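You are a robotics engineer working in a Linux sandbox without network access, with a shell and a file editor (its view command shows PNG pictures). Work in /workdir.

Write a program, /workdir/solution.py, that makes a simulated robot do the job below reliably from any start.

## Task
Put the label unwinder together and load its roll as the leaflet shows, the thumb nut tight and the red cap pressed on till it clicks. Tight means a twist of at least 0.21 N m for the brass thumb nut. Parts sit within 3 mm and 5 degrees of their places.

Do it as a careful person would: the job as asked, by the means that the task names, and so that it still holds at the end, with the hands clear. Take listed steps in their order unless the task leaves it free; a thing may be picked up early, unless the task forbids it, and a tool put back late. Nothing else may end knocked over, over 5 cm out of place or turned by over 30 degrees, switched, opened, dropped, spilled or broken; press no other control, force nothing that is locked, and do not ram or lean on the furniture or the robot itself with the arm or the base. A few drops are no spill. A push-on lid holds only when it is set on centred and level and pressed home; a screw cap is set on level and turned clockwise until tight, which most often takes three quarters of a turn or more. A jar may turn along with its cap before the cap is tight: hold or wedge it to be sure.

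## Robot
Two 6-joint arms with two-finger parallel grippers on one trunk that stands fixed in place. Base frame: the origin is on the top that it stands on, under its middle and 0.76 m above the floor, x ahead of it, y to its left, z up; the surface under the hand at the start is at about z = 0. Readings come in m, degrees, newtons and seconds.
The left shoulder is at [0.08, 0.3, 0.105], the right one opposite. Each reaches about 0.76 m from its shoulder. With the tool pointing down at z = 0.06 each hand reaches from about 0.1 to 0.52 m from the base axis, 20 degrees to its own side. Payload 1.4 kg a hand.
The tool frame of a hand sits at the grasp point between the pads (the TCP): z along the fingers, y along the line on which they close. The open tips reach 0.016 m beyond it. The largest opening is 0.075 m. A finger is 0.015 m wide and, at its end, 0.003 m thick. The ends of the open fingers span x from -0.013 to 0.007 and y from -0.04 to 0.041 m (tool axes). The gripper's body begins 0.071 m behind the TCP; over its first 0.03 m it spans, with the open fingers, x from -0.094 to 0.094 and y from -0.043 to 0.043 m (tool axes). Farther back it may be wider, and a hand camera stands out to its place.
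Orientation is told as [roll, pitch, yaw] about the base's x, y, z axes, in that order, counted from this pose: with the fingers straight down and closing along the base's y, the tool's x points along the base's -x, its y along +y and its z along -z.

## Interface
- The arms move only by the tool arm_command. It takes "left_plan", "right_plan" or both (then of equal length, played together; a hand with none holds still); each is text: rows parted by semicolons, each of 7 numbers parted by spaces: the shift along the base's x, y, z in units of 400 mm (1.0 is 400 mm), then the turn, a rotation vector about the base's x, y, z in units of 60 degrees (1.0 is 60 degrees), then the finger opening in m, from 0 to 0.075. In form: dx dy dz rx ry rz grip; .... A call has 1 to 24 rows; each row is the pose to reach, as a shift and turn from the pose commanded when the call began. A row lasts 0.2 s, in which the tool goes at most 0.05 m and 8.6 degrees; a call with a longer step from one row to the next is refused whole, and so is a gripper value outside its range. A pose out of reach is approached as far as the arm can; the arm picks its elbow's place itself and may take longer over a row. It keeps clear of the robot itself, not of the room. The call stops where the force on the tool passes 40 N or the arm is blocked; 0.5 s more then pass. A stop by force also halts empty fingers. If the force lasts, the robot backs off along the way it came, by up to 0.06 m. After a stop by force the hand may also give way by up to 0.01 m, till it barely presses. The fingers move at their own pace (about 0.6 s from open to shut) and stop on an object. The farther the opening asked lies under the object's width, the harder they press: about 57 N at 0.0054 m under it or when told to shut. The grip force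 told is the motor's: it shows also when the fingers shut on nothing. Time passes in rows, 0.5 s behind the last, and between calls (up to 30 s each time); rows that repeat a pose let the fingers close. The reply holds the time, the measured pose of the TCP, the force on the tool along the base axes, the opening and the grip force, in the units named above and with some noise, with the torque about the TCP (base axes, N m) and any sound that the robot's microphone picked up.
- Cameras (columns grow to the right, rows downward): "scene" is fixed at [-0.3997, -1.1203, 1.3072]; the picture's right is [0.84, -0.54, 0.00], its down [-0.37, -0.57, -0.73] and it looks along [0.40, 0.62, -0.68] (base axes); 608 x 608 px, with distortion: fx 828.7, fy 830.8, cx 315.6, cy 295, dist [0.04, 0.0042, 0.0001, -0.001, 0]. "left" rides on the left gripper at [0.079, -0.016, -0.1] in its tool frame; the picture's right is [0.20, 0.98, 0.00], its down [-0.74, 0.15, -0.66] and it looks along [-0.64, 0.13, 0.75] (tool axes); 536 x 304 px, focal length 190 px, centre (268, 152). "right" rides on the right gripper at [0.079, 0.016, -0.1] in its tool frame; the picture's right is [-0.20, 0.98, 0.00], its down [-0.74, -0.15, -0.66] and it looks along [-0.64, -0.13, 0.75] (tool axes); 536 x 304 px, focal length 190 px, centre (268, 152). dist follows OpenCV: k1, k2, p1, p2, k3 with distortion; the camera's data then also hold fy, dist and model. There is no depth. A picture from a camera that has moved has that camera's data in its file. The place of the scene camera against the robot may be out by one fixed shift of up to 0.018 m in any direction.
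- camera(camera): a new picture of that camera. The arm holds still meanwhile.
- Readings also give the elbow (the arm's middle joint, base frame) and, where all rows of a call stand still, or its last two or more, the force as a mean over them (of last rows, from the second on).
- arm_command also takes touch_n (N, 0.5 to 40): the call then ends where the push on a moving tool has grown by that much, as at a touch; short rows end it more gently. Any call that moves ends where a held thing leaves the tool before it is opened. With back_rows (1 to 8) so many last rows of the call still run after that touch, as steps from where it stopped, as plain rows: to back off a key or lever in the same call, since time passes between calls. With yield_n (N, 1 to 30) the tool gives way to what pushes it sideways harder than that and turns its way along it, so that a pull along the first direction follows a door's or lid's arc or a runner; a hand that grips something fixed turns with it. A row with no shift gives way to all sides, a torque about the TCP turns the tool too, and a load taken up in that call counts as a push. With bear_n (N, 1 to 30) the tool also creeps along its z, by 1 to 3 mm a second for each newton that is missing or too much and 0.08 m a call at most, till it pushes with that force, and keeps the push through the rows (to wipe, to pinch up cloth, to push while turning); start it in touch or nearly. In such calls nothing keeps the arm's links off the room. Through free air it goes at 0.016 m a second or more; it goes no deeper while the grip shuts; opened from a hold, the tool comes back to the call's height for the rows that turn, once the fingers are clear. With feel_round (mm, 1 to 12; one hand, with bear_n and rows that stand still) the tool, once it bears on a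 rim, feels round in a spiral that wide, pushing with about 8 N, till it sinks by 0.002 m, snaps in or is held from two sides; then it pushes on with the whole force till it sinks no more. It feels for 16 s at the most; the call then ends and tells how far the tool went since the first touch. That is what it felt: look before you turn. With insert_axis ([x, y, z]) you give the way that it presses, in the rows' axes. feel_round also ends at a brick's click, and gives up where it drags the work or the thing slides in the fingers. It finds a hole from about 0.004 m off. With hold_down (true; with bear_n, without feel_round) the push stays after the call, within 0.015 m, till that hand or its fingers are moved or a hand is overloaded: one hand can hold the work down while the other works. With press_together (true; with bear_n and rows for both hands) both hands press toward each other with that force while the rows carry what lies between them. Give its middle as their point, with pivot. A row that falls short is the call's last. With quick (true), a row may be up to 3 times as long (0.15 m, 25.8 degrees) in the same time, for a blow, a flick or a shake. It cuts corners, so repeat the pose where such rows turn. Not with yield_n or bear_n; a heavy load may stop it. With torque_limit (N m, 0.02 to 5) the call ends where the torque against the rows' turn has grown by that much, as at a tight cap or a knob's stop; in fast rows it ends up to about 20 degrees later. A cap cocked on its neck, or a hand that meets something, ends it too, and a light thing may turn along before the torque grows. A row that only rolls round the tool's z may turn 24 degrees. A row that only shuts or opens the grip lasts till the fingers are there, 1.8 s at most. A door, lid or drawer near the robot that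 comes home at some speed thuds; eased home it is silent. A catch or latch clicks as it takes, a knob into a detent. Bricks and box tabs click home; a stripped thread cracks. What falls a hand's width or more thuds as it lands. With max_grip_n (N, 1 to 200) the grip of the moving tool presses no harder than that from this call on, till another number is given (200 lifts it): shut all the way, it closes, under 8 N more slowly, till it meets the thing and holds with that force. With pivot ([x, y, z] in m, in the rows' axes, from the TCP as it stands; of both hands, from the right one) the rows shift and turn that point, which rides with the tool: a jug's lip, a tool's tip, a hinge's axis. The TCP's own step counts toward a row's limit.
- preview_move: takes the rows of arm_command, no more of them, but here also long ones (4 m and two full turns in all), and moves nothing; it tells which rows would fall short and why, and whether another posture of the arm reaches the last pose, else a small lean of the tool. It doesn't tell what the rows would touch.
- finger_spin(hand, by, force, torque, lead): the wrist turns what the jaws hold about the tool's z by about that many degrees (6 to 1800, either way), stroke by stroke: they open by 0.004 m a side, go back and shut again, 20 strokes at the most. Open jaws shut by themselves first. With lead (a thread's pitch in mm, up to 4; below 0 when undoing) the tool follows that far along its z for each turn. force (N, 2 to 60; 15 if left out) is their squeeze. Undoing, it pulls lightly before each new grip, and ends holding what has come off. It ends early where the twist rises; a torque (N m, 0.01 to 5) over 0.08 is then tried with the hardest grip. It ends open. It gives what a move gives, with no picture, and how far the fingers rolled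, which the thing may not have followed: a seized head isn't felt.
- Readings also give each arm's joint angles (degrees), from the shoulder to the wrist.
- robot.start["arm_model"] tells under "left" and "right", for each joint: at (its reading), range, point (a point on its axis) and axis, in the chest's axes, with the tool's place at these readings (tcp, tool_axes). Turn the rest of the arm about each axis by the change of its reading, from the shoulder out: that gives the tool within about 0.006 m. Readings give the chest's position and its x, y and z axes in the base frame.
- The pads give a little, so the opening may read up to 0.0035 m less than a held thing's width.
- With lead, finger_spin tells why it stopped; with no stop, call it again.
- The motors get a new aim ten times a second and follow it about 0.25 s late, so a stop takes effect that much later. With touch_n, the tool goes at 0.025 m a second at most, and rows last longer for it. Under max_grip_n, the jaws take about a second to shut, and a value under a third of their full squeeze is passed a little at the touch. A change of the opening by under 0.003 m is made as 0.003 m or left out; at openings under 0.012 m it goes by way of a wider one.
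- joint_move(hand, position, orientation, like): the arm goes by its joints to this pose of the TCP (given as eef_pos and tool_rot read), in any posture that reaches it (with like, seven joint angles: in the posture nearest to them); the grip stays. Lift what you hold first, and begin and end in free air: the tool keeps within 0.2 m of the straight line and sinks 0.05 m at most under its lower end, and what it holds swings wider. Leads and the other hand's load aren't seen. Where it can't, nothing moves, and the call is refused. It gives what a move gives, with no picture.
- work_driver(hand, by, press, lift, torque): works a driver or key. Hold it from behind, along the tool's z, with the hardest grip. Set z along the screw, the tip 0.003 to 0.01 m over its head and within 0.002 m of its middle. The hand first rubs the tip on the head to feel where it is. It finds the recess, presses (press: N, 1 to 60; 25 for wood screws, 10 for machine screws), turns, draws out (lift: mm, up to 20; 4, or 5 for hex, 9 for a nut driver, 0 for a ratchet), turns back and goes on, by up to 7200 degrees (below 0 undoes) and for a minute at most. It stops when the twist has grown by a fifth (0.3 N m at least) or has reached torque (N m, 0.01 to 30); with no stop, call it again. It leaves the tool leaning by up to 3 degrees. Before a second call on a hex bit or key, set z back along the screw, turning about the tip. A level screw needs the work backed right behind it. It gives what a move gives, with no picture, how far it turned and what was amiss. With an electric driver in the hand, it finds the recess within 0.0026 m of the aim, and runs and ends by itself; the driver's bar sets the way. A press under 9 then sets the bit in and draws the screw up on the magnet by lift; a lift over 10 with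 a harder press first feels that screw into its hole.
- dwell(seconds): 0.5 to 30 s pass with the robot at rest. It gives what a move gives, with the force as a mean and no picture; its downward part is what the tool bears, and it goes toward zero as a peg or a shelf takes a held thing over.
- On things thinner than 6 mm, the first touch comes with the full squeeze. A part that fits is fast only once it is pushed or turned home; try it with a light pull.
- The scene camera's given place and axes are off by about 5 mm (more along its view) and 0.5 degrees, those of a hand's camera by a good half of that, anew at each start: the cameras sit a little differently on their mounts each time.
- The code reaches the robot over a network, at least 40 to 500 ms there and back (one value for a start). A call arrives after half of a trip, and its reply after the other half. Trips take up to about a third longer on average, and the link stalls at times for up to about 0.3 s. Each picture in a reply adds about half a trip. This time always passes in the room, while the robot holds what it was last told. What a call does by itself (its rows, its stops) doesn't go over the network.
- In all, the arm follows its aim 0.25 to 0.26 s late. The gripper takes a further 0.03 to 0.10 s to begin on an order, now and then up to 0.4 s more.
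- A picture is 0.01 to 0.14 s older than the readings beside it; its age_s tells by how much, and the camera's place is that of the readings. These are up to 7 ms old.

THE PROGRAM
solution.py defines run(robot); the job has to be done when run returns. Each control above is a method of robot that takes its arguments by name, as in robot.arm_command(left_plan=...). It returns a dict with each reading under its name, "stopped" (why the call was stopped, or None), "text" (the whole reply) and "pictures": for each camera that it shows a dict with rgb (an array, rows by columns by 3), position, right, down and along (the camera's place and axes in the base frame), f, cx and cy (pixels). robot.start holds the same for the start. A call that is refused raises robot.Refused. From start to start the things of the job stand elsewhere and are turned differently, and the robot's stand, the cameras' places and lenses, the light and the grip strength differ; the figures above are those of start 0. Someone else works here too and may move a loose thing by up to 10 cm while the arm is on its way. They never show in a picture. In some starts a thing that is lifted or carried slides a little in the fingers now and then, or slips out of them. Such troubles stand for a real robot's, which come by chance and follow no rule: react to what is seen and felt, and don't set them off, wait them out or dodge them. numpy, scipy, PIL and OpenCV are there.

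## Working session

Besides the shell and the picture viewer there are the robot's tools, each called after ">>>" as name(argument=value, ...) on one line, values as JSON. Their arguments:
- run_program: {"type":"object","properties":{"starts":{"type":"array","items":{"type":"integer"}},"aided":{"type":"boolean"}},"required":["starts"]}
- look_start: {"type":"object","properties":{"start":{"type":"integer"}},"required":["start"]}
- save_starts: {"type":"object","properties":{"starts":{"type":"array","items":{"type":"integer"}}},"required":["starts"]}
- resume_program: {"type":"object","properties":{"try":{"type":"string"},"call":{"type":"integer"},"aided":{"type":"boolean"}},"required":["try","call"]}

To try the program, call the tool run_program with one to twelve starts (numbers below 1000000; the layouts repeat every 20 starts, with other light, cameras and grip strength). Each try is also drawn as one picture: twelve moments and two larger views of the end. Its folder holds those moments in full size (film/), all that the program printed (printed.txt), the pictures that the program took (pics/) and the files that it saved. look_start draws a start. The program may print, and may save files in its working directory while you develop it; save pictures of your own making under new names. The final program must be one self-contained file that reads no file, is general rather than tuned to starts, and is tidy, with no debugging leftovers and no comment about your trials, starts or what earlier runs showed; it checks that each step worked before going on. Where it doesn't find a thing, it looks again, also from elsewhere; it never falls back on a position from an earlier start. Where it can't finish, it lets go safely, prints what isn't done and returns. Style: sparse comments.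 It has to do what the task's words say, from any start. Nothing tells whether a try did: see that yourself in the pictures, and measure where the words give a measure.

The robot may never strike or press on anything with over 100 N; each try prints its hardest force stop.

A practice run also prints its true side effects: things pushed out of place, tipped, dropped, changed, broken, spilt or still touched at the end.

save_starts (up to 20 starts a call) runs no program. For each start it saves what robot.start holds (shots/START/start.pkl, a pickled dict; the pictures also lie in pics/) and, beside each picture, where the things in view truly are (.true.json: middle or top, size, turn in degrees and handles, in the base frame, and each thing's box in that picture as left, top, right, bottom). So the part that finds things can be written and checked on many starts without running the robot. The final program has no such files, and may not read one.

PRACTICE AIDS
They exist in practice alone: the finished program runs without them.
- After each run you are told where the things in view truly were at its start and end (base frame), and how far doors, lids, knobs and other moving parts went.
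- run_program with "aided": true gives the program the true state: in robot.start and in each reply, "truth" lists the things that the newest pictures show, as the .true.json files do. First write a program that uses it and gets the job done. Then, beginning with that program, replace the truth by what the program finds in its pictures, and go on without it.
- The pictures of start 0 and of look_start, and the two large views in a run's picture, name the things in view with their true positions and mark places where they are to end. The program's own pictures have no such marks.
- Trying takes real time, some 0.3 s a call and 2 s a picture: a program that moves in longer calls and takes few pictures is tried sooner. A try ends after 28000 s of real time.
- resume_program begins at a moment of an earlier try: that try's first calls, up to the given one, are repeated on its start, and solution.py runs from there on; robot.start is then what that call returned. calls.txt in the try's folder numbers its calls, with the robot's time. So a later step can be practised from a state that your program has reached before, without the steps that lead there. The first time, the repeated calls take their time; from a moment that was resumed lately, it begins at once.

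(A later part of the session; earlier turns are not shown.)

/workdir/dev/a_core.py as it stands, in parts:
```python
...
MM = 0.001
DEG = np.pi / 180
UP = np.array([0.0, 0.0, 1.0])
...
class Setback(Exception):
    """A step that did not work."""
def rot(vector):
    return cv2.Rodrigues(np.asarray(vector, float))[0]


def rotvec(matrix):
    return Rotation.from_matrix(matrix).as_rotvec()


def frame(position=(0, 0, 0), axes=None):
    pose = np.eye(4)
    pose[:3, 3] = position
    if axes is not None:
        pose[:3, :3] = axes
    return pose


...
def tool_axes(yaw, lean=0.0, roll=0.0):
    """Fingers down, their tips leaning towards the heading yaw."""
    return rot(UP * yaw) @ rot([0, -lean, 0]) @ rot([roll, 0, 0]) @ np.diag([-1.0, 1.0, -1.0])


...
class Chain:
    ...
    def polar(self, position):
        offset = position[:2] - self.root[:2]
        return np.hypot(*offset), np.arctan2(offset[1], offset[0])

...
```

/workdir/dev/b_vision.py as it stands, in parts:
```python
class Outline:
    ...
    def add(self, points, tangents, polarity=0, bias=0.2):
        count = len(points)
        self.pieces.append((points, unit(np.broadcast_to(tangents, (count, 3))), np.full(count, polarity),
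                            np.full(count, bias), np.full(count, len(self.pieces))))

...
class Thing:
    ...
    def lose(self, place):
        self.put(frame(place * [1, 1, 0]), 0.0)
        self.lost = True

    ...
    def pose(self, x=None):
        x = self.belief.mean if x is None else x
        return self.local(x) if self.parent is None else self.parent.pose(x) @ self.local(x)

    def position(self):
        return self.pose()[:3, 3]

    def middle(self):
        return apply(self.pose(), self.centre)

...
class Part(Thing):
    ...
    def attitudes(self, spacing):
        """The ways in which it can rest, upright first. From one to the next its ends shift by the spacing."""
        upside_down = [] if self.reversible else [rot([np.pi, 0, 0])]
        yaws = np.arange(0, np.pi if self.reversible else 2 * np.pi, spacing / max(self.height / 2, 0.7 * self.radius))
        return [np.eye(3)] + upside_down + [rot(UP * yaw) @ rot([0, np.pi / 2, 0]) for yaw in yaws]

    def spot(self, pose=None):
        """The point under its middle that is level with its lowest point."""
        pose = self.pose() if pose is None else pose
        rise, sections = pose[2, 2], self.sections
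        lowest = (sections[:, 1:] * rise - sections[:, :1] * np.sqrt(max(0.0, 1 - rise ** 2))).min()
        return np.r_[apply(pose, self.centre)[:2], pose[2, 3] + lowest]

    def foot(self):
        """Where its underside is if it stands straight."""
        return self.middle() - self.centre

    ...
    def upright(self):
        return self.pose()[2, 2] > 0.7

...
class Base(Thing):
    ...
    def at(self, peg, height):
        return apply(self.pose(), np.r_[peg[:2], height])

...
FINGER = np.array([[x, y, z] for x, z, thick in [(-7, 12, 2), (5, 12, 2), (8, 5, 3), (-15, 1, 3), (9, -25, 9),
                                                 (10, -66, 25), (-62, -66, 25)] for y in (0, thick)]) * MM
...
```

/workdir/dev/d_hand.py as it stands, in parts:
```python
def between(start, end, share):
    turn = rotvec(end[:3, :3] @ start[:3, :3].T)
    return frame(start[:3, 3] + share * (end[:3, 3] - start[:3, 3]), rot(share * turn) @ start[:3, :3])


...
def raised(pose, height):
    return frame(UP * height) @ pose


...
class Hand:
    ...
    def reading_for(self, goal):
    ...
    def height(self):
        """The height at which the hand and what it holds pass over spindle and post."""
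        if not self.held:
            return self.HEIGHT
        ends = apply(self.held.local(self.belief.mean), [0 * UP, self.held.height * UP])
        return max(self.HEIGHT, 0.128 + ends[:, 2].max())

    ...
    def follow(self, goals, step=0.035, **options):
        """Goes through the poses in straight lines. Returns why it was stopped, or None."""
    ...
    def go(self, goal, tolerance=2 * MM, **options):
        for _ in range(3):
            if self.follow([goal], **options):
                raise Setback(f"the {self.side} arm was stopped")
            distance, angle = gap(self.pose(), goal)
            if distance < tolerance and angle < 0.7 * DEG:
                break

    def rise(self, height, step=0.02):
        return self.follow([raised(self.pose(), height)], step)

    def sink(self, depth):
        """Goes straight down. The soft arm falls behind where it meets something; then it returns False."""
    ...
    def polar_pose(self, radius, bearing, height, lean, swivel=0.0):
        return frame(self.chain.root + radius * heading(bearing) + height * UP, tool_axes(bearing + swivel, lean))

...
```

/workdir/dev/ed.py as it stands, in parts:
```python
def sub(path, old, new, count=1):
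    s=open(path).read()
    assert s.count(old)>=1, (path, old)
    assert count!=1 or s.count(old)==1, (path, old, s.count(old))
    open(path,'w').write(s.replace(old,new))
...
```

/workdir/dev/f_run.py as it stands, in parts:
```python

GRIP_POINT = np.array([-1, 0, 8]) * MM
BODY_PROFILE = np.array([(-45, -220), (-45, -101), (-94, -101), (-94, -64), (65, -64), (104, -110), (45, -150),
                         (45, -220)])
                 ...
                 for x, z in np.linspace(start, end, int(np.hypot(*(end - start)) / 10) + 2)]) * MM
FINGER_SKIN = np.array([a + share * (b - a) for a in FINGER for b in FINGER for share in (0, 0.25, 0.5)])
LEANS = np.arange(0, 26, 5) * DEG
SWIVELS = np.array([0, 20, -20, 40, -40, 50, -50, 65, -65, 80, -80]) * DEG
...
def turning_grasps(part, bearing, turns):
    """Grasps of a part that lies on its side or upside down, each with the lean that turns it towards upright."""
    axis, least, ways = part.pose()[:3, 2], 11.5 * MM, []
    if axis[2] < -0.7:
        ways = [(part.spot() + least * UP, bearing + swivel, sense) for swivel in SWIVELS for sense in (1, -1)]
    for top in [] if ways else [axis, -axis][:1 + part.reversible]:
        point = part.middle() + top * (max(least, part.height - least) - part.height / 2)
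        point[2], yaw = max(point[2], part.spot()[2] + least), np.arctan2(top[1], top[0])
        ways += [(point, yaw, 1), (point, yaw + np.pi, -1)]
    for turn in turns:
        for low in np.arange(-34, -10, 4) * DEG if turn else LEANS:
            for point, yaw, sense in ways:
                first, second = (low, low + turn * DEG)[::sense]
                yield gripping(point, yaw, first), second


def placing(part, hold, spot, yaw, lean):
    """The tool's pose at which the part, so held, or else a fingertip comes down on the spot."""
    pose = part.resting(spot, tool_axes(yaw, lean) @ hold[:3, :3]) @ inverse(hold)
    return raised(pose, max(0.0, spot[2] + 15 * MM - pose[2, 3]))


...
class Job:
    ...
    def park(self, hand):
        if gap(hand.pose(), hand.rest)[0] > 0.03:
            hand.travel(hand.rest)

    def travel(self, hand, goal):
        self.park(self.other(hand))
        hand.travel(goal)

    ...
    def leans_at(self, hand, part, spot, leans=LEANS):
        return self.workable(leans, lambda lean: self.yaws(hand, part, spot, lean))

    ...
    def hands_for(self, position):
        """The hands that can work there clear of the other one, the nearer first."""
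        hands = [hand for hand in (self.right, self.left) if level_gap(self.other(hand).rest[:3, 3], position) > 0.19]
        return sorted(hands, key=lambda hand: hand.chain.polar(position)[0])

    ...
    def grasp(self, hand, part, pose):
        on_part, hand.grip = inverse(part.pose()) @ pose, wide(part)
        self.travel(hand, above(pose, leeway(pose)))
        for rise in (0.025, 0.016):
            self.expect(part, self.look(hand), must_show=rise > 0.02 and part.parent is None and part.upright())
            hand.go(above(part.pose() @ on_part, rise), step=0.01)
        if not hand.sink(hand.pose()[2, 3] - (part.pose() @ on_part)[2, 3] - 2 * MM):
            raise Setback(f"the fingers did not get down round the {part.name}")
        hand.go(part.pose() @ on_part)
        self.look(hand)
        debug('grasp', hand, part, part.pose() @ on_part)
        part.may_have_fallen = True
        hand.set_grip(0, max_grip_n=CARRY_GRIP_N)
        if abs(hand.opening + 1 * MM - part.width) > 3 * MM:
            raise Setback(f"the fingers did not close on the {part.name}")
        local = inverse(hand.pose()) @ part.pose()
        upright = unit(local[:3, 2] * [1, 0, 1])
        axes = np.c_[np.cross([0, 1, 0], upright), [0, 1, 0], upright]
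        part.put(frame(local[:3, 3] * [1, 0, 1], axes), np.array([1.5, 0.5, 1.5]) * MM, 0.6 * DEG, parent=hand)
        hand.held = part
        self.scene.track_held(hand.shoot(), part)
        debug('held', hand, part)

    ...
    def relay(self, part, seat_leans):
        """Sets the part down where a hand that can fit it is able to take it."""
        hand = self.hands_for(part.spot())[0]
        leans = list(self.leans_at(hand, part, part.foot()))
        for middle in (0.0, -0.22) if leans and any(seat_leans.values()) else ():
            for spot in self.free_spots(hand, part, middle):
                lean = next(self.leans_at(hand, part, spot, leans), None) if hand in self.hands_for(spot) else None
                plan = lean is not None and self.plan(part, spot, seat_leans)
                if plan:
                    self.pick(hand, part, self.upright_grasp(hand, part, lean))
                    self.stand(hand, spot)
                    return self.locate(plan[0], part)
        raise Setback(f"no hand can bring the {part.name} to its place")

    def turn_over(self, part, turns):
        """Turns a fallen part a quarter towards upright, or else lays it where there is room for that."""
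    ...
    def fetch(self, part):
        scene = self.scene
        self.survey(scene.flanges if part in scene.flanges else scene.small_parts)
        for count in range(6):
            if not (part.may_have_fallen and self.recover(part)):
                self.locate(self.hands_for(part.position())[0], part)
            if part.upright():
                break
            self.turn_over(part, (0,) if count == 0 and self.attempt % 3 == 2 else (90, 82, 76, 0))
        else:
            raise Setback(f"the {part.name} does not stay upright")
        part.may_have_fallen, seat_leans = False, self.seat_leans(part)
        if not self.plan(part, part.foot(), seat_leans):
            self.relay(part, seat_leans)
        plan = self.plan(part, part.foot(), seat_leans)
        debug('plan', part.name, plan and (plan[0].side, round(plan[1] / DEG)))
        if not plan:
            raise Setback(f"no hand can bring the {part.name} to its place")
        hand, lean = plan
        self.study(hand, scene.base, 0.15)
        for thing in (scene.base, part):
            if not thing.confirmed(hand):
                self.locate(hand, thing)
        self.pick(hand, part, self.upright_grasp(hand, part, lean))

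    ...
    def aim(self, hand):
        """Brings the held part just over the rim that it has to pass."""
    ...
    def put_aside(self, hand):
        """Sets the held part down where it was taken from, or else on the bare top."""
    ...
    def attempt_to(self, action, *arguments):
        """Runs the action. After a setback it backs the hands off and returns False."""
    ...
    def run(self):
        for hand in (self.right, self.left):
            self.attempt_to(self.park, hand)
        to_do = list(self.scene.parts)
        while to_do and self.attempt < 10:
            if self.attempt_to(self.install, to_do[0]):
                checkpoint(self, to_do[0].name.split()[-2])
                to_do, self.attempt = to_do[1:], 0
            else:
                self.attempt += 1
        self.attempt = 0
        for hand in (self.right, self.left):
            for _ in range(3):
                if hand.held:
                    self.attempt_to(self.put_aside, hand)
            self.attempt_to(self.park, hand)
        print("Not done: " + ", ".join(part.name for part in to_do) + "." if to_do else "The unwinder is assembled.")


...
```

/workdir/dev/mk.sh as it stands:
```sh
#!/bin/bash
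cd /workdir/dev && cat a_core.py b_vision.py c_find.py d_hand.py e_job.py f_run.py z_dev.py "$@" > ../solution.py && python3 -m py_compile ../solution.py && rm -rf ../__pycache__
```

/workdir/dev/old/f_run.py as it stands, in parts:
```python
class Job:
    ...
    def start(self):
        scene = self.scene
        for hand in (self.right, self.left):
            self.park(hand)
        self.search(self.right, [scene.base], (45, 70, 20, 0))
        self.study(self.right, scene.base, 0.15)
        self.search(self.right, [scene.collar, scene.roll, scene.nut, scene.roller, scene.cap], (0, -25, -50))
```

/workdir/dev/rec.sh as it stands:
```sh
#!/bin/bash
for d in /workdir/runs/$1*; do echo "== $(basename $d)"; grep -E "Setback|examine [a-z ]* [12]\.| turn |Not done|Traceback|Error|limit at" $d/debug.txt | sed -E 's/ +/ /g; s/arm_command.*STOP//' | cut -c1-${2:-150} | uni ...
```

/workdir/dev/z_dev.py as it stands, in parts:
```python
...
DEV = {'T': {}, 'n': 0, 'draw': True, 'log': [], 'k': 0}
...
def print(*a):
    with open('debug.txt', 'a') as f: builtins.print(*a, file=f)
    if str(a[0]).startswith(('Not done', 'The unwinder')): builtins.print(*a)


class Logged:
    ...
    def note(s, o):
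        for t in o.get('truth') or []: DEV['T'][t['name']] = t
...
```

```bash
cd /workdir/dev; cat t31.py; cat ed.py; cat x11.py | head -70; ls /workdir/runs/020_start24/*.pkl /workdir/runs/024_start1/*.pkl; ls /workdir/runs | sed 's/_start.*//' | uniq -c
```

```text
exec(open('/workdir/dev/sn.py').read())
def debug(k,*a):
    if k in('turn','examine'): print(k,*a)
G=groups()
class Stop(Exception): pass
def stop(*a): raise Stop
for k in [('t15','d0','roller'),('t17','d3','roller'),('t19','d0','roller'),('t8','d0','roller'),('t17','d0','cap'),('t1','d0','cap'),('t14','d0','nut'),('t15','d2','nut')]:
    job,shots,part,t=group(G[k]); w=where(G[k][-1],job,t); t0=time.time()
    job.scene.examine(shots,part,[(np.r_[w[:2],max(0,t['foot_top_z'][0])],part.attitudes(2.5*MM))]); t1=time.time()
    job.travel=lambda *a: None; job.pick=stop
    for h in (job.right,job.left): h.shoot=lambda: None
    busyness=lambda s,spots,r: np.zeros(len(spots))
    try: job.turn_over(part,(90,82,76,0))
    except Stop: pass
    except Setback as e: print(e)
    t2=time.time(); L=job.seat_leans(part); print(k,'%.0f %.0f %.0f'%(t1-t0,t2-t1,time.time()-t2),{h.side:np.round(np.array(v)/DEG) for h,v in L.items()})
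def sub(path, old, new, count=1):
    s=open(path).read()
    assert s.count(old)>=1, (path, old)
    assert count!=1 or s.count(old)==1, (path, old, s.count(old))
    open(path,'w').write(s.replace(old,new))
def cut(path, start, end, new):
    s=open(path).read()
    assert s.count(start)==1, (path, start, s.count(start))
    i=s.index(start); j=s.index(end,i) if end else len(s)
    open(path,'w').write(s[:i]+new+s[j:])


def experiment(robot):
    job = Job(robot); R = job.right; sc = job.scene; DEV['draw'] = False
    job.park(R); job.park(job.left); job.survey(sc.small_parts)
    for r, b, sw, leans in [(0.3, 25, 0, (0, 30, 40, 45, 50, 55, 62)), (0.3, 25, 50, (50, 60, 70)), (0.17, 15, 0, (0, -30, -36, -42, -47))]:
        R.grip = 0.03
        R.travel(R.aloft(r, b * DEG))
        for lean in leans:
            for grip in ((0.02, 0.05) if lean in (50, -42) else (0.03,)):
                try:
                    R.grip = grip
                    top = 0.035 if lean < 0 else 0.06 if lean < 56 else 0.085
                    R.go(R.polar_pose(r, b * DEG, top, lean * DEG, sw * DEG), step=0.015)
                    if lean in (50, -42, 70): robot.camera(camera='scene'); robot.camera(camera='right')
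                    R.sink(top); P = R.pose()
                    builtins.print('sw', sw, 'lean', lean, 'grip', grip, 'z', round(P[2, 3] * 1e3, 1), 'true lean', round(np.arctan2(-P[2, 0], -P[2, 2]) / DEG, 1), 'roll', round(P[2, 1] / DEG, 1), R.reading('ft_force'), R.reading('wrist_torque'))
                    R.rise(top - P[2, 3])
                except Setback as e:
                    builtins.print(lean, e)
        R.go(R.polar_pose(r, b * DEG, 0.08, 0, 0), step=0.015)
/workdir/runs/020_start24/log.pkl
/workdir/runs/020_start24/state_brake.pkl
/workdir/runs/020_start24/state_hub.pkl
/workdir/runs/020_start24/state_label.pkl
/workdir/runs/020_start24/state_thumb.pkl
/workdir/runs/020_start24/state_top.pkl
/workdir/runs/024_start1/log.pkl
/workdir/runs/024_start1/state_brake.pkl
/workdir/runs/024_start1/state_guide.pkl
/workdir/runs/024_start1/state_hub.pkl
/workdir/runs/024_start1/state_label.pkl
/workdir/runs/024_start1/state_red.pkl
/workdir/runs/024_start1/state_thumb.pkl
/workdir/runs/024_start1/state_top.pkl
      1 003
      1 004
      5 005
      1 006
      1 007
      1 008
      1 009
      1 010
      1 011
      1 012
      1 013
      2 014
      1 015
      1 016
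      6 017
      8 018
     11 019
     12 020
      5 021
      8 022
      1 023
      2 024
```

```bash
cd /workdir/dev; mkdir -p old/v7; cp [a-f]_*.py z_dev.py old/v7/; python3 - <<'EOF'
from ed import *
sub('f_run.py','''FINGER_SKIN = np.array([a + share * (b - a) for a in FINGER for b in FINGER for share in (0, 0.25, 0.5)])
''','''FINGER_SKIN = np.array([[x, y, -back] for back in np.linspace(-12, 64, 13)
                        for x in np.linspace(np.interp(back, [-12, -1, 64], [-7, -15, -82]), 8, 11)
                        for y in np.linspace(0, np.interp(back, [-12, -1, 25, 66], [2, 3, 9, 25]), 3)]) * MM
''')
sub('b_vision.py','''        upside_down = [] if self.reversible''','''        if self.radius > 1.5 * self.height:
            return [np.eye(3)]
        upside_down = [] if self.reversible''')
sub('f_run.py','''        if not hand.sink(hand.pose()[2, 3] - (part.pose() @ on_part)[2, 3] - 2 * MM):
            raise Setback(f"the fingers did not get down round the {part.name}")
        hand.go(part.pose() @ on_part)
''','''        pose = part.pose() @ on_part
        depth = 2 * part.middle()[2] - part.spot()[2] - pose[2, 3] + FINGERTIP
        if hand.sink(hand.pose()[2, 3] - pose[2, 3] - 2 * MM):
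            hand.go(pose)
        elif hand.pose()[2, 3] - pose[2, 3] < 0.3 * depth:
            hand.rise(1.5 * MM)
        else:
            raise Setback(f"the fingers did not get down round the {part.name}")
''')
sub('f_run.py','''GRIP_POINT = np.array([-1, 0, 8]) * MM
''','''GRIP_POINT, FINGERTIP = np.array([-1, 0, 8]) * MM, 15 * MM
''')
sub('f_run.py','spot[2] + 15 * MM - pose[2, 3]','spot[2] + FINGERTIP - pose[2, 3]')
sub('f_run.py','''    """Grasps of a part that lies on its side or upside down, each with the lean that turns it towards upright."""''','''    """Shallow grasps of a fallen part, each with the lean that turns it that far towards upright."""''')
sub('f_run.py','''    if axis[2] < -0.7:
        ways = [(part.spot() + least * UP, bearing + swivel, sense) for swivel in SWIVELS for sense in (1, -1)]
''','''    if abs(axis[2]) > 0.7:
        point = part.spot() + max(least, part.height - least) * UP
        ways = [(point, bearing + swivel, sense) for swivel in SWIVELS for sense in (1, -1)]
''')
sub('f_run.py','''            if part.upright():
                break
            self.turn_over(part, (0,) if count == 0 and self.attempt % 3 == 2 else (90, 82, 76, 0))
''','''            hand = self.hands_for(part.spot())[0]
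            if part.upright() and next(self.leans_at(hand, part, part.foot()), None) is not None:
                break
            only_move = part.upright() or (count == 0 and self.attempt % 3 == 2)
            self.turn_over(part, (0,) if only_move else (90, 82, 76, 0))
''')
sub('f_run.py','self.attempt < 10','self.attempt < 12')
EOF
cat > x13.py <<'EOF'


def release_on_way(job, R, rng, lean):
    sc = job.scene; part = R.held
    radius, bearing = R.chain.polar(sc.base.at(part.seat.peg, 0))
    r0, b0 = R.chain.polar(part.home)
    b = b0 + rng.uniform(0, .9) * (bearing - b0); r = rng.uniform(.22, .3); d = .3 * np.sign(bearing - b0)
    if rng.random() < .4:
        goal = frame(part.home + .1 * UP, tool_axes(b0, 0) @ rot([rng.choice([-1, 1]) * .5, .3, 0])); job.travel(R, raised(goal, .05)); R.follow([goal])
        now = end = R.posture.read; place = part.position()
    else:
        P = lambda b: R.polar_pose(r, b, R.height(), lean * DEG, sw); sw = rng.uniform(-.8, .8)
        job.travel(R, P(b - d)); now = R.posture.read; end = R.reading_for(P(b + d)); place = P(b)[:3, 3]
    rows = []
    for i in range(7):
        q = between(now, end, (i + 1) / 7)
        rows.append(np.r_[(q[:3, 3] - now[:3, 3]) / 0.4, rotvec(q[:3, :3] @ now[:3, :3].T) / (60 * DEG), 0 if i < 3 else .075])
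    R.held = None; R.grip = .075; part.lose(place)
    R.note(job.robot.arm_command(**{R.side + '_plan': "; ".join(" ".join(f"{v:.5f}" for v in row) for row in rows)}))


class Skip(Exception): pass


def experiment(robot):
    job = Job(robot); sc = job.scene; turned, drops = set(), {}; aim, turn_over = Job.aim, Job.turn_over
    rng = np.random.default_rng(int(abs(robot.start['right_eef_pos'][2]) * 1e5))
    def turning(job, part, turns):
        turned.add(part.name); turn_over(job, part, turns)
    def dropping(job, hand):
        name = hand.held.name
        if name not in turned and drops.get(name, 0) < 3:
            drops[name] = drops.get(name, 0) + 1; release_on_way(job, hand, rng, 10 if 'roller' in name else 50); raise Setback('TEST DROP ' + name)
        if name == 'thumb nut':
            hand.held.taken_from = hand.held.home; job.put_aside(hand); raise Skip
        aim(job, hand)
    Job.aim, Job.turn_over = dropping, turning
    for hand in (job.right, job.left): job.park(hand)
    for part in (sc.roller, sc.cap, sc.nut):
        job.attempt = 0
        try:
            while job.attempt < 6 and not job.attempt_to(job.install, part): job.attempt += 1
        except Skip: pass
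        builtins.print(part.name, 'attempts', job.attempt, 'calls', DEV['n'])
        if job.attempt == 6 and part is sc.roller: break
EOF
./mk.sh x13.py
```

```text
(no output)
```

>>> run_program(starts=[2,7,11,16], aided=true)

```text
start 2: the program ran to its end; ended at 1951 s after 755 calls; force stops 0; side effects: divider tipped; divider was pushed out of place; picture: runs/025_start2/film.png
truly, at the start (base frame, m): unwinder base middle [0.258, -0.152, 0.053], turned 79.0 degrees; brake collar middle [0.228, -0.433, 0.01], turned -94.0 degrees; blue hub flange middle [0.293, 0.243, 0.017], turned -103.0 degrees; blank label roll middle [0.317, -0.445, 0.025], turned -94.0 degrees; orange top flange middle [0.418, 0.215, 0.013], turned -103.0 degrees; guide roller middle [0.316, -0.53, 0.029], turned -94.0 degrees; brass thumb nut middle [0.247, -0.515, 0.012], turned -94.0 degrees; red post cap middle [0.19, -0.496, 0.012], turned -94.0 degrees; unwinder parts tray middle [0.259, -0.481, 0.01], turned -94.0 degrees; flange tray middle [0.356, 0.229, 0.005], turned -103.0 degrees; left end divider middle [0.445, 0.394, 0.045], turned -91.0 degrees; status card middle [0.188, -0.685, 0.033], turned -90.0 degrees; status card middle [0.602, 0.279, 0.033], turned -91.0 degrees; in-progress sign stand middle [0.249, -0.685, 0.026], turned -90.0 degrees; pending sign stand middle [0.663, 0.278, 0.026], turned -91.0 degrees; status card middle [0.388, -0.685, 0.033], turned -90.0 degrees
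truly, at the end (base frame, m): unwinder base middle [0.222, -0.224, 0.053], turned 84.0 degrees; brake collar middle [0.228, -0.433, 0.01], turned -94.0 degrees; blue hub flange middle [0.293, 0.243, 0.017], turned -103.0 degrees; blank label roll middle [0.317, -0.445, 0.025], turned -94.0 degrees; orange top flange middle [0.418, 0.215, 0.013], turned -103.0 degrees; guide roller middle [0.332, -0.583, 0.018], turned 42.0 degrees; brass thumb nut middle [0.247, -0.515, 0.012], turned -94.0 degrees; red post cap middle [0.19, -0.496, 0.012], turned -94.0 degrees; unwinder parts tray middle [0.259, -0.481, 0.01], turned -94.0 degrees; status card middle [0.23, -0.685, 0.033], turned -85.0 degrees; in-progress sign stand middle [0.291, -0.68, 0.026], turned -85.0 degrees; flange tray middle [0.356, 0.229, 0.005], turned -103.0 degrees; status card middle [0.407, -0.679, 0.033], turned -85.0 degrees; done sign stand middle [0.467, -0.676, 0.026], turned -85.0 degrees; label unwinder leaflet middle [0.548, -0.135, 0.133], turned -76.0 degrees
guide roller attempts 6 calls 755

start 7: the program ran to its end; ended at 1091 s after 595 calls; force stops 0; side effects: none; picture: runs/025_start7/film.png
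truly, at the start (base frame, m): unwinder base middle [0.189, -0.036, 0.053], turned 8.0 degrees; brake collar middle [0.41, -0.395, 0.01], turned -80.0 degrees; blue hub flange middle [0.344, 0.303, 0.017], turned -102.0 degrees; blank label roll middle [0.499, -0.385, 0.025], turned -80.0 degrees; orange top flange middle [0.469, 0.277, 0.013], turned -102.0 degrees; guide roller middle [0.519, -0.468, 0.029], turned -80.0 degrees; brass thumb nut middle [0.448, -0.47, 0.012], turned -80.0 degrees; red post cap middle [0.388, -0.465, 0.012], turned -80.0 degrees; flange tray middle [0.406, 0.29, 0.005], turned -102.0 degrees; status card middle [0.238, -0.635, 0.033], turned -90.0 degrees; in-progress sign stand middle [0.299, -0.635, 0.026], turned -90.0 degrees; left end divider middle [0.495, 0.444, 0.045], turned -91.0 degrees; unwinder parts tray middle [0.452, -0.433, 0.01], turned -80.0 degrees; status card middle [0.438, -0.635, 0.033], turned -90.0 degrees; status card middle [0.652, 0.329, 0.033], turned -91.0 degrees; done sign stand middle [0.499, -0.635, 0.026], turned -90.0 degrees
truly, at the end (base frame, m): unwinder base middle [0.189, -0.036, 0.053], turned 8.0 degrees; brake collar middle [0.41, -0.396, 0.01], turned -81.0 degrees; blue hub flange middle [0.344, 0.303, 0.017], turned -102.0 degrees; blank label roll middle [0.499, -0.386, 0.025], turned -80.0 degrees; orange top flange middle [0.469, 0.277, 0.013], turned -102.0 degrees; guide roller middle [0.26, -0.045, 0.051], turned 15.0 degrees; brass thumb nut middle [0.448, -0.47, 0.012], turned 19.0 degrees; red post cap middle [0.259, -0.046, 0.086], turned 176.0 degrees; unwinder parts tray middle [0.452, -0.434, 0.01], turned -81.0 degrees; status card middle [0.438, -0.635, 0.033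], turned -90.0 degrees; done sign stand middle [0.499, -0.635, 0.026], turned -90.0 degrees; flange tray middle [0.406, 0.29, 0.005], turned -102.0 degrees; in-progress sign stand middle [0.299, -0.635, 0.026], turned -90.0 degrees; spare lane divider middle [0.515, -0.725, 0.045], turned -90.0 degrees; status card middle [0.638, -0.635, 0.033], turned -90.0 degrees; status card middle [0.238, -0.635, 0.033], turned -90.0 degrees
guide roller attempts 1 calls 152
red cap attempts 3 calls 298
thumb nut attempts 2 calls 595

start 11: the program ran to its end; ended at 893 s after 418 calls; force stops 0; side effects: none; picture: runs/025_start11/film.png
truly, at the start (base frame, m): unwinder base middle [0.294, -0.21, 0.053], turned 75.0 degrees; brake collar middle [0.324, -0.493, 0.01], turned -76.0 degrees; blue hub flange middle [0.338, 0.199, 0.017], turned -93.0 degrees; blank label roll middle [0.413, -0.475, 0.025], turned -76.0 degrees; orange top flange middle [0.465, 0.192, 0.013], turned -93.0 degrees; guide roller middle [0.438, -0.557, 0.029], turned -76.0 degrees; brass thumb nut middle [0.368, -0.564, 0.012], turned -76.0 degrees; red post cap middle [0.308, -0.564, 0.012], turned -76.0 degrees; left end divider middle [0.495, 0.344, 0.045], turned -91.0 degrees; flange tray middle [0.402, 0.196, 0.005], turned -93.0 degrees; unwinder parts tray middle [0.369, -0.528, 0.01], turned -76.0 degrees; status card middle [0.238, -0.735, 0.033], turned -90.0 degrees; in-progress sign stand middle [0.299, -0.735, 0.026], turned -90.0 degrees; status card middle [0.652, 0.229, 0.033], turned -91.0 degrees; tall carton middle [0.367, 0.595, 0.143], turned -97.0 degrees; pending sign stand middle [0.713, 0.228, 0.026], turned -91.0 degrees
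truly, at the end (base frame, m): unwinder base middle [0.294, -0.21, 0.053], turned 75.0 degrees; brake collar middle [0.341, -0.565, 0.01], turned -75.0 degrees; blue hub flange middle [0.338, 0.199, 0.017], turned -93.0 degrees; blank label roll middle [0.409, -0.478, 0.025], turned -76.0 degrees; orange top flange middle [0.465, 0.192, 0.013], turned -93.0 degrees; guide roller middle [0.33, -0.15, 0.051], turned -66.0 degrees; brass thumb nut middle [0.369, -0.569, 0.014], turned -1.0 degrees; unwinder parts tray middle [0.366, -0.53, 0.01], turned -76.0 degrees; status card middle [0.438, -0.735, 0.033], turned -90.0 degrees; in-progress sign stand middle [0.298, -0.738, 0.026], turned -91.0 degrees; done sign stand middle [0.499, -0.735, 0.026], turned -90.0 degrees; status card middle [0.237, -0.737, 0.033], turned -91.0 degrees; flange tray middle [0.402, 0.196, 0.005], turned -93.0 degrees; left end divider middle [0.495, 0.344, 0.045], turned -91.0 degrees; spare lane divider middle [0.515, -0.825, 0.045], turned -90.0 degrees; tall carton middle [0.367, 0.595, 0.143], turned -97.0 degrees
guide roller attempts 1 calls 133
red cap attempts 6 calls 232
thumb nut attempts 1 calls 418

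start 16: the program ran to its end; ended at 3152 s after 1346 calls; force stops 0; side effects: none; picture: runs/025_start16/film.png
truly, at the start (base frame, m): unwinder base middle [0.337, -0.051, 0.053], turned -47.0 degrees; brake collar middle [0.405, -0.369, 0.01], turned -85.0 degrees; blue hub flange middle [0.299, 0.255, 0.017], turned -96.0 degrees; blank label roll middle [0.495, -0.367, 0.025], turned -85.0 degrees; orange top flange middle [0.427, 0.243, 0.013], turned -96.0 degrees; guide roller middle [0.506, -0.452, 0.029], turned -85.0 degrees; brass thumb nut middle [0.436, -0.447, 0.012], turned -85.0 degrees; red post cap middle [0.377, -0.437, 0.012], turned -85.0 degrees; flange tray middle [0.363, 0.249, 0.005], turned -96.0 degrees; status card middle [0.238, -0.635, 0.033], turned -90.0 degrees; in-progress sign stand middle [0.299, -0.635, 0.026], turned -90.0 degrees; left end divider middle [0.495, 0.444, 0.045], turned -91.0 degrees; unwinder parts tray middle [0.443, -0.412, 0.01], turned -85.0 degrees; status card middle [0.438, -0.635, 0.033], turned -90.0 degrees; status card middle [0.652, 0.329, 0.033], turned -91.0 degrees; done sign stand middle [0.499, -0.635, 0.026], turned -90.0 degrees
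truly, at the end (base frame, m): unwinder base middle [0.337, -0.051, 0.053], turned -47.0 degrees; brake collar middle [0.41, -0.368, 0.01], turned -83.0 degrees; blue hub flange middle [0.299, 0.255, 0.017], turned -96.0 degrees; blank label roll middle [0.493, -0.373, 0.025], turned -87.0 degrees; orange top flange middle [0.421, 0.242, 0.013], turned -96.0 degrees; guide roller middle [0.369, -0.114, 0.051], turned 174.0 degrees; brass thumb nut middle [0.454, -0.067, 0.014], turned 152.0 degrees; red post cap middle [0.256, -0.07, 0.01], turned -118.0 degrees; flange tray middle [0.363, 0.249, 0.005], turned -96.0 degrees; status card middle [0.238, -0.635, 0.033], turned -90.0 degrees; left end divider middle [0.495, 0.444, 0.045], turned -91.0 degrees; in-progress sign stand middle [0.299, -0.635, 0.026], turned -90.0 degrees; status card middle [0.652, 0.329, 0.033], turned -91.0 degrees; unwinder parts tray middle [0.441, -0.417, 0.01], turned -87.0 degrees; pending sign stand middle [0.713, 0.328, 0.026], turned -91.0 degrees; status card middle [0.438, -0.635, 0.033], turned -90.0 degrees
guide roller attempts 2 calls 202
red cap attempts 6 calls 1008
thumb nut attempts 6 calls 1346
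```

```bash
cd /workdir/dev; ./rec.sh 025 125 | awk '/^==/{n=0} {n++; if(n<42) print}'
```

```text
== 025_start11
Setback: TEST DROP guide roller.
#53 examine guide roller 1.60 [ 281.8 -276.6 24. ] [ 0.99 -0.17 -0.01] true ([0.279, -0.275, 0.025], 90)
#61 examine guide roller 1.49 [ 282.5 -277. 26.2] [-0.98 0.17 0.01] true ([0.279, -0.275, 0.025], 90)
#63 turn right -26.0 56.0 [ 0.28 -0.376 0. ] 30.0
#93 examine guide roller 1.81 [ 284.4 -382. 26.1] [-0.01 0.01 1. ] true ([0.283, -0.38, 0.025], 180)
#101 examine guide roller 1.61 [ 284.3 -381.7 25.9] [0. 0. 1.] true ([0.283, -0.38, 0.025], 180)
Setback: TEST DROP red cap.
#164 examine red cap 1.17 [ 341.1 -244.1 24.9] [ 0.02 -0.15 0.99] true ([0.336, -0.242, 0.023], 90)
#172 examine red cap 1.54 [ 338.9 -244.3 24.8] [-1. -0.03 0.06] true ([0.336, -0.242, 0.023], 90)
Setback: the red cap cannot be turned upright.
#178 examine red cap 1.23 [ 344.1 -244.7 21.4] [0.11 0.06 0.99] true ([0.336, -0.242, 0.023], 90)
#186 examine red cap 1.54 [ 339.9 -244.3 24.5] [-1. -0.03 0. ] true ([0.336, -0.242, 0.023], 90)
Setback: the red cap cannot be turned upright.
#193 examine red cap 1.31 [ 344.3 -244.9 21.8] [0.2 0.03 0.98] true ([0.336, -0.242, 0.023], 90)
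#201 examine red cap 1.64 [ 340.3 -244.3 24.5] [-1. -0.03 0. ] true ([0.336, -0.242, 0.023], 90)
Setback: the red cap cannot be turned upright.
#208 examine red cap 1.23 [ 345.6 -245.6 20.2] [ 0.1 -0.04 0.99] true ([0.336, -0.242, 0.023], 90)
#216 examine red cap 1.62 [ 340.6 -244.3 24.6] [-1. -0.03 -0. ] true ([0.336, -0.242, 0.023], 90)
Setback: the red cap cannot be turned upright.
#222 examine red cap 1.19 [ 345.4 -245.3 21.4] [0.12 0.01 0.99] true ([0.336, -0.242, 0.023], 90)
#230 examine red cap 1.61 [ 341. -244.4 24.2] [-1. -0.01 0.01] true ([0.336, -0.242, 0.023], 90)
Setback: the red cap cannot be turned upright.
Setback: TEST DROP thumb nut.
#283 examine thumb nut 1.24 [ 325.2 -492.5 11.4] [-0.04 0.04 1. ] true ([0.359, -0.718, 0.011], 180)
#308 examine thumb nut 1.26 [ 354.9 -719. 7.2] [ 0.01 -0.06 1. ] true ([0.359, -0.718, 0.011], 180)
#316 examine thumb nut 1.59 [ 355.9 -720.1 13.7] [ 0.03 0.01 -1. ] true ([0.359, -0.718, 0.011], 180)
#318 turn right 42.0 -34.0 [ 0.18 -0.216 0. ] 60.0
#349 examine thumb nut 1.27 [ 185.5 -212.9 15.6] [ 0.08 -1. -0.03] true ([0.186, -0.213, 0.014], 90)
#357 examine thumb nut 1.42 [ 191.4 -212.6 15. ] [ 0.12 -0.99 -0.01] true ([0.186, -0.213, 0.014], 90)
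#359 turn right 48.0 -34.0 [ 0.2 -0.376 0. ] 60.0
#388 examine thumb nut 1.78 [ 200.3 -374.8 10.3] [-0.02 0. 1. ] true ([0.199, -0.375, 0.008], 0)
#396 examine thumb nut 1.67 [ 201.6 -375. 8.2] [-0. -0. 1.] true ([0.199, -0.375, 0.008], 0)
== 025_start16
Setback: TEST DROP guide roller.
#42 examine guide roller 1.80 [ 317.8 -254.2 18.7] [ 0.02 -0. 1. ] true ([0.326, -0.258, 0.025], 0)
#50 examine guide roller 1.49 [ 313.5 -252.9 26.3] [0.01 0. 1. ] true ([0.326, -0.258, 0.025], 0)
Setback: TEST DROP guide roller.
#76 examine guide roller 1.46 [ 330.6 -353.6 19.6] [-0.19 -0.98 0. ] true ([0.348, -0.361, 0.014], 90)
#84 examine guide roller 1.38 [ 335.1 -355.9 14.4] [0.17 0.99 0. ] true ([0.348, -0.361, 0.014], 90)
#86 turn right -0.0 0.0 [ 0.2 -0.172 0. ] 60.0
#122 examine guide roller 1.40 [ 190.4 -177.3 13.3] [ 0.22 -0.98 -0.02] true ([0.213, -0.178, 0.011], 90)
#130 examine guide roller 1.44 [ 198.6 -172.6 10.2] [-0.21 0.98 0.01] true ([0.213, -0.178, 0.011], 90)
#132 turn right -34.0 56.0 [ 0.24 -0.132 0. ] 60.0
#162 examine guide roller 1.82 [ 240.2 -129.8 25.5] [ 0. -0. 1.] true ([0.255, -0.136, 0.025], 0)
#170 examine guide roller 1.72 [ 239.9 -130.2 25.8] [ 0. -0. 1.] true ([0.255, -0.136, 0.025], 0)
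Setback: TEST DROP red cap.
#229 examine red cap 1.28 [ 402.1 -366.3 9.6] [ 0. -0.04 -1. ] true ([0.256, -0.07, 0.01], 135)
#241 examine red cap 1.26 [406.3 -87.4 22.6] [ 0.77 -0.63 0.08] true ([0.256, -0.07, 0.01], 135)
#296 examine red cap 1.25 [395.8 247.4 16.9] [-0. -0.01 -1. ] true ([0.256, -0.07, 0.01], 135)
      2 Setback: the red cap was not found.
#592 examine red cap 1.26 [ 464.2 -331.9 13.3] [ 0.04 -1. 0.09] true ([0.256, -0.07, 0.01], 135)
      3 Setback: the red cap was not found.
Setback: TEST DROP thumb nut.
#1037 examine thumb nut 1.16 [ 396.2 -362.8 10.3] [-0.09 0.01 1. ] true ([0.454, -0.067, 0.014], 145)
#1095 examine thumb nut 1.07 [406.6 252.7 12.5] [-0.12 -0.01 0.99] true ([0.454, -0.067, 0.014], 145)
Setback: the thumb nut is not where it was.
Setback: the fingers did not close on the thumb nut.
#1171 examine thumb nut 1.25 [400.5 250.2 12.2] [-0.07 0.11 0.99] true ([0.454, -0.067, 0.014], 145)
#1218 examine thumb nut 1.29 [ 391.1 -360. 13.6] [-0.05 0.01 1. ] true ([0.454, -0.067, 0.014], 145)
      3 Setback: the thumb nut is not where it was.
== 025_start2
Setback: TEST DROP guide roller.
#47 examine guide roller 1.57 [ 321.6 -540.9 27. ] [ 0.01 -0.01 1. ] true ([0.334, -0.537, 0.029], 0)
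#55 examine guide roller 1.39 [ 319.4 -538.5 30.9] [-0.02 -0. 1. ] true ([0.334, -0.537, 0.029], 0)
Setback: TEST DROP guide roller.
#80 examine guide roller 1.43 [ 219.1 -766.2 12.7] [-1. 0.04 0.04] true ([0.332, -0.583, 0.018], 109)
Setback: the guide roller was not found.
#294 examine guide roller 1.07 [269.1 248.2 18. ] [ 0.09 -0.03 1. ] true ([0.332, -0.583, 0.018], 109)
Setback: the guide roller was not found.
#404 examine guide roller 1.05 [271.1 248.2 14.4] [ 0.08 -0.03 1. ] true ([0.332, -0.583, 0.018], 109)
#438 examine guide roller 1.35 [571.6 299.9 18.6] [ 0.02 -1. -0.03] true ([0.332, -0.583, 0.018], 109)
Setback: the guide roller was not found.
#575 examine guide roller 1.11 [269.8 247.5 15. ] [ 0.08 -0.03 1. ] true ([0.332, -0.583, 0.018], 109)
#610 examine guide roller 1.44 [577. 265.7 15.7] [-0.03 -1. -0.02] true ([0.332, -0.583, 0.018], 109)
#657 examine guide roller 1.32 [ 447.8 -341. 15.6] [-0.02 -0.99 0.14] true ([0.332, -0.583, 0.018], 109)
Setback: the guide roller was not found.
== 025_start7
Setback: TEST DROP guide roller.
#69 examine guide roller 1.62 [ 161.8 -238. 13.1] [ 1. -0. -0.02] true ([0.168, -0.235, 0.01], 90)
#78 examine guide roller 1.55 [ 162.8 -238. 11.3] [ 1. -0.01 0. ] true ([0.168, -0.235, 0.01], 90)
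#80 turn right -34.0 56.0 [ 0.28 -0.229 0. ] 60.0
#110 examine guide roller 1.80 [ 282.4 -227.1 29.1] [-0.02 0. 1. ] true ([0.289, -0.223, 0.025], 180)
#118 examine guide roller 1.64 [ 284.1 -226.8 26.1] [-0. -0. 1.] true ([0.289, -0.223, 0.025], 180)
Setback: TEST DROP red cap.
#179 examine red cap 1.66 [ 387.1 -459.3 14.1] [-0. 0.01 1. ] true ([0.394, -0.454, 0.012], 0)
#195 examine red cap 1.17 [ 434.9 -430.5 10.5] [-0.01 0.01 1. ] true ([0.44, -0.425, 0.012], 0)
#203 examine red cap 1.68 [ 432.8 -430. 13.4] [ 0. -0. 1.] true ([0.44, -0.425, 0.012], 0)
Setback: TEST DROP red cap.
#224 examine red cap 1.67 [ 414.4 -458.2 6.1] [-0. 0.01 1. ] true ([0.419, -0.449, 0.012], 0)
#232 examine red cap 1.53 [ 410.6 -454.3 13.5] [0. 0.01 1. ] true ([0.419, -0.449, 0.012], 0)
Setback: TEST DROP red cap.
#254 examine red cap 1.69 [ 408.5 -443.3 14.1] [-0. 0.01 1. ] true ([0.417, -0.438, 0.012], 0)
#262 examine red cap 1.60 [ 408.6 -443.7 13.9] [ 0.02 -0. 1. ] true ([0.417, -0.438, 0.012], 0)
Setback: TEST DROP thumb nut.
#319 examine thumb nut 1.29 [ 499.5 -307.4 21.8] [ 0.1 0.99 -0.08] true ([0.36, -0.344, 0.143], 49)
#336 examine thumb nut 1.50 [ 445. -118.9 7. ] [-0.06 -0.02 -1. ] true ([0.36, -0.344, 0.143], 49)
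#344 examine thumb nut 1.45 [ 444.7 -119.7 10.9] [-0.07 0.04 -1. ] true ([0.36, -0.344, 0.143], 49)
#346 turn right 48.0 -34.0 [ 0.28 -0.27 0. ] 60.0
#381 examine thumb nut 1.41 [ 278.5 -267.3 18.1] [-0.41 -0.91 0.01] true ([0.287, -0.263, 0.015], 90)
#389 examine thumb nut 1.47 [ 279.9 -267.1 15.5] [-0.4 -0.92 0. ] true ([0.287, -0.263, 0.015], 90)
#391 turn right -34.0 48.0 [ 0.18 -0.17 0. ] -30.0
#418 examine thumb nut 1.70 [ 118.8 -192.7 14.9] [-0.06 -0.08 0.99] true ([0.184, -0.168, 0.041], 12)
#426 examine thumb nut 1.31 [ 120.5 -191.6 11. ] [ 0. 0.13 -0.99] true ([0.184, -0.168, 0.041], 12)
#428 turn right -34.0 48.0 [ 0.28 -0.249 0. ] 60.0
Setback: the fingers did not get down round the thumb nut.
#444 examine thumb nut 1.46 [ 119.3 -191.3 7.2] [0.1 0.06 0.99] true ([0.184, -0.168, 0.041], 12)
#451 examine thumb nut 1.49 [ 120. -190.7 8.6] [ 0.05 0.06 -1. ] true ([0.184, -0.168, 0.041], 12)
#453 turn right -0.0 0.0 [ 0.28 -0.249 0. ] 60.0
#482 examine thumb nut 1.68 [ 280.8 -251. 2.3] [ 0.06 -0.02 -1. ] true ([0.284, -0.246, 0.008], 180)
#490 examine thumb nut 1.50 [ 278.6 -249.9 9.2] [ 0.01 0.01 -1. ] true ([0.284, -0.246, 0.008], 180)
#492 turn right 48.0 -34.0 [ 0.2 -0.189 0. ] 60.0
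#520 examine thumb nut 1.30 [ 200.3 -185.7 15. ] [ 0.15 -0.99 0.03] true ([0.206, -0.182, 0.015], 90)
#528 examine thumb nut 1.47 [ 200.2 -185.1 16. ] [ 0.15 -0.99 0. ] true ([0.206, -0.182, 0.015], 90)
#530 turn right -34.0 48.0 [ 0.28 -0.249 0. ] 60.0
#560 examine thumb nut 1.66 [ 281.6 -252.3 6.5] [-0.06 0.02 1. ] true ([0.287, -0.248, 0.008], 0)
#568 examine thumb nut 1.65 [ 280.6 -251.4 9.2] [-0.02 -0.01 1. ] true ([0.287, -0.248, 0.008], 0)
```

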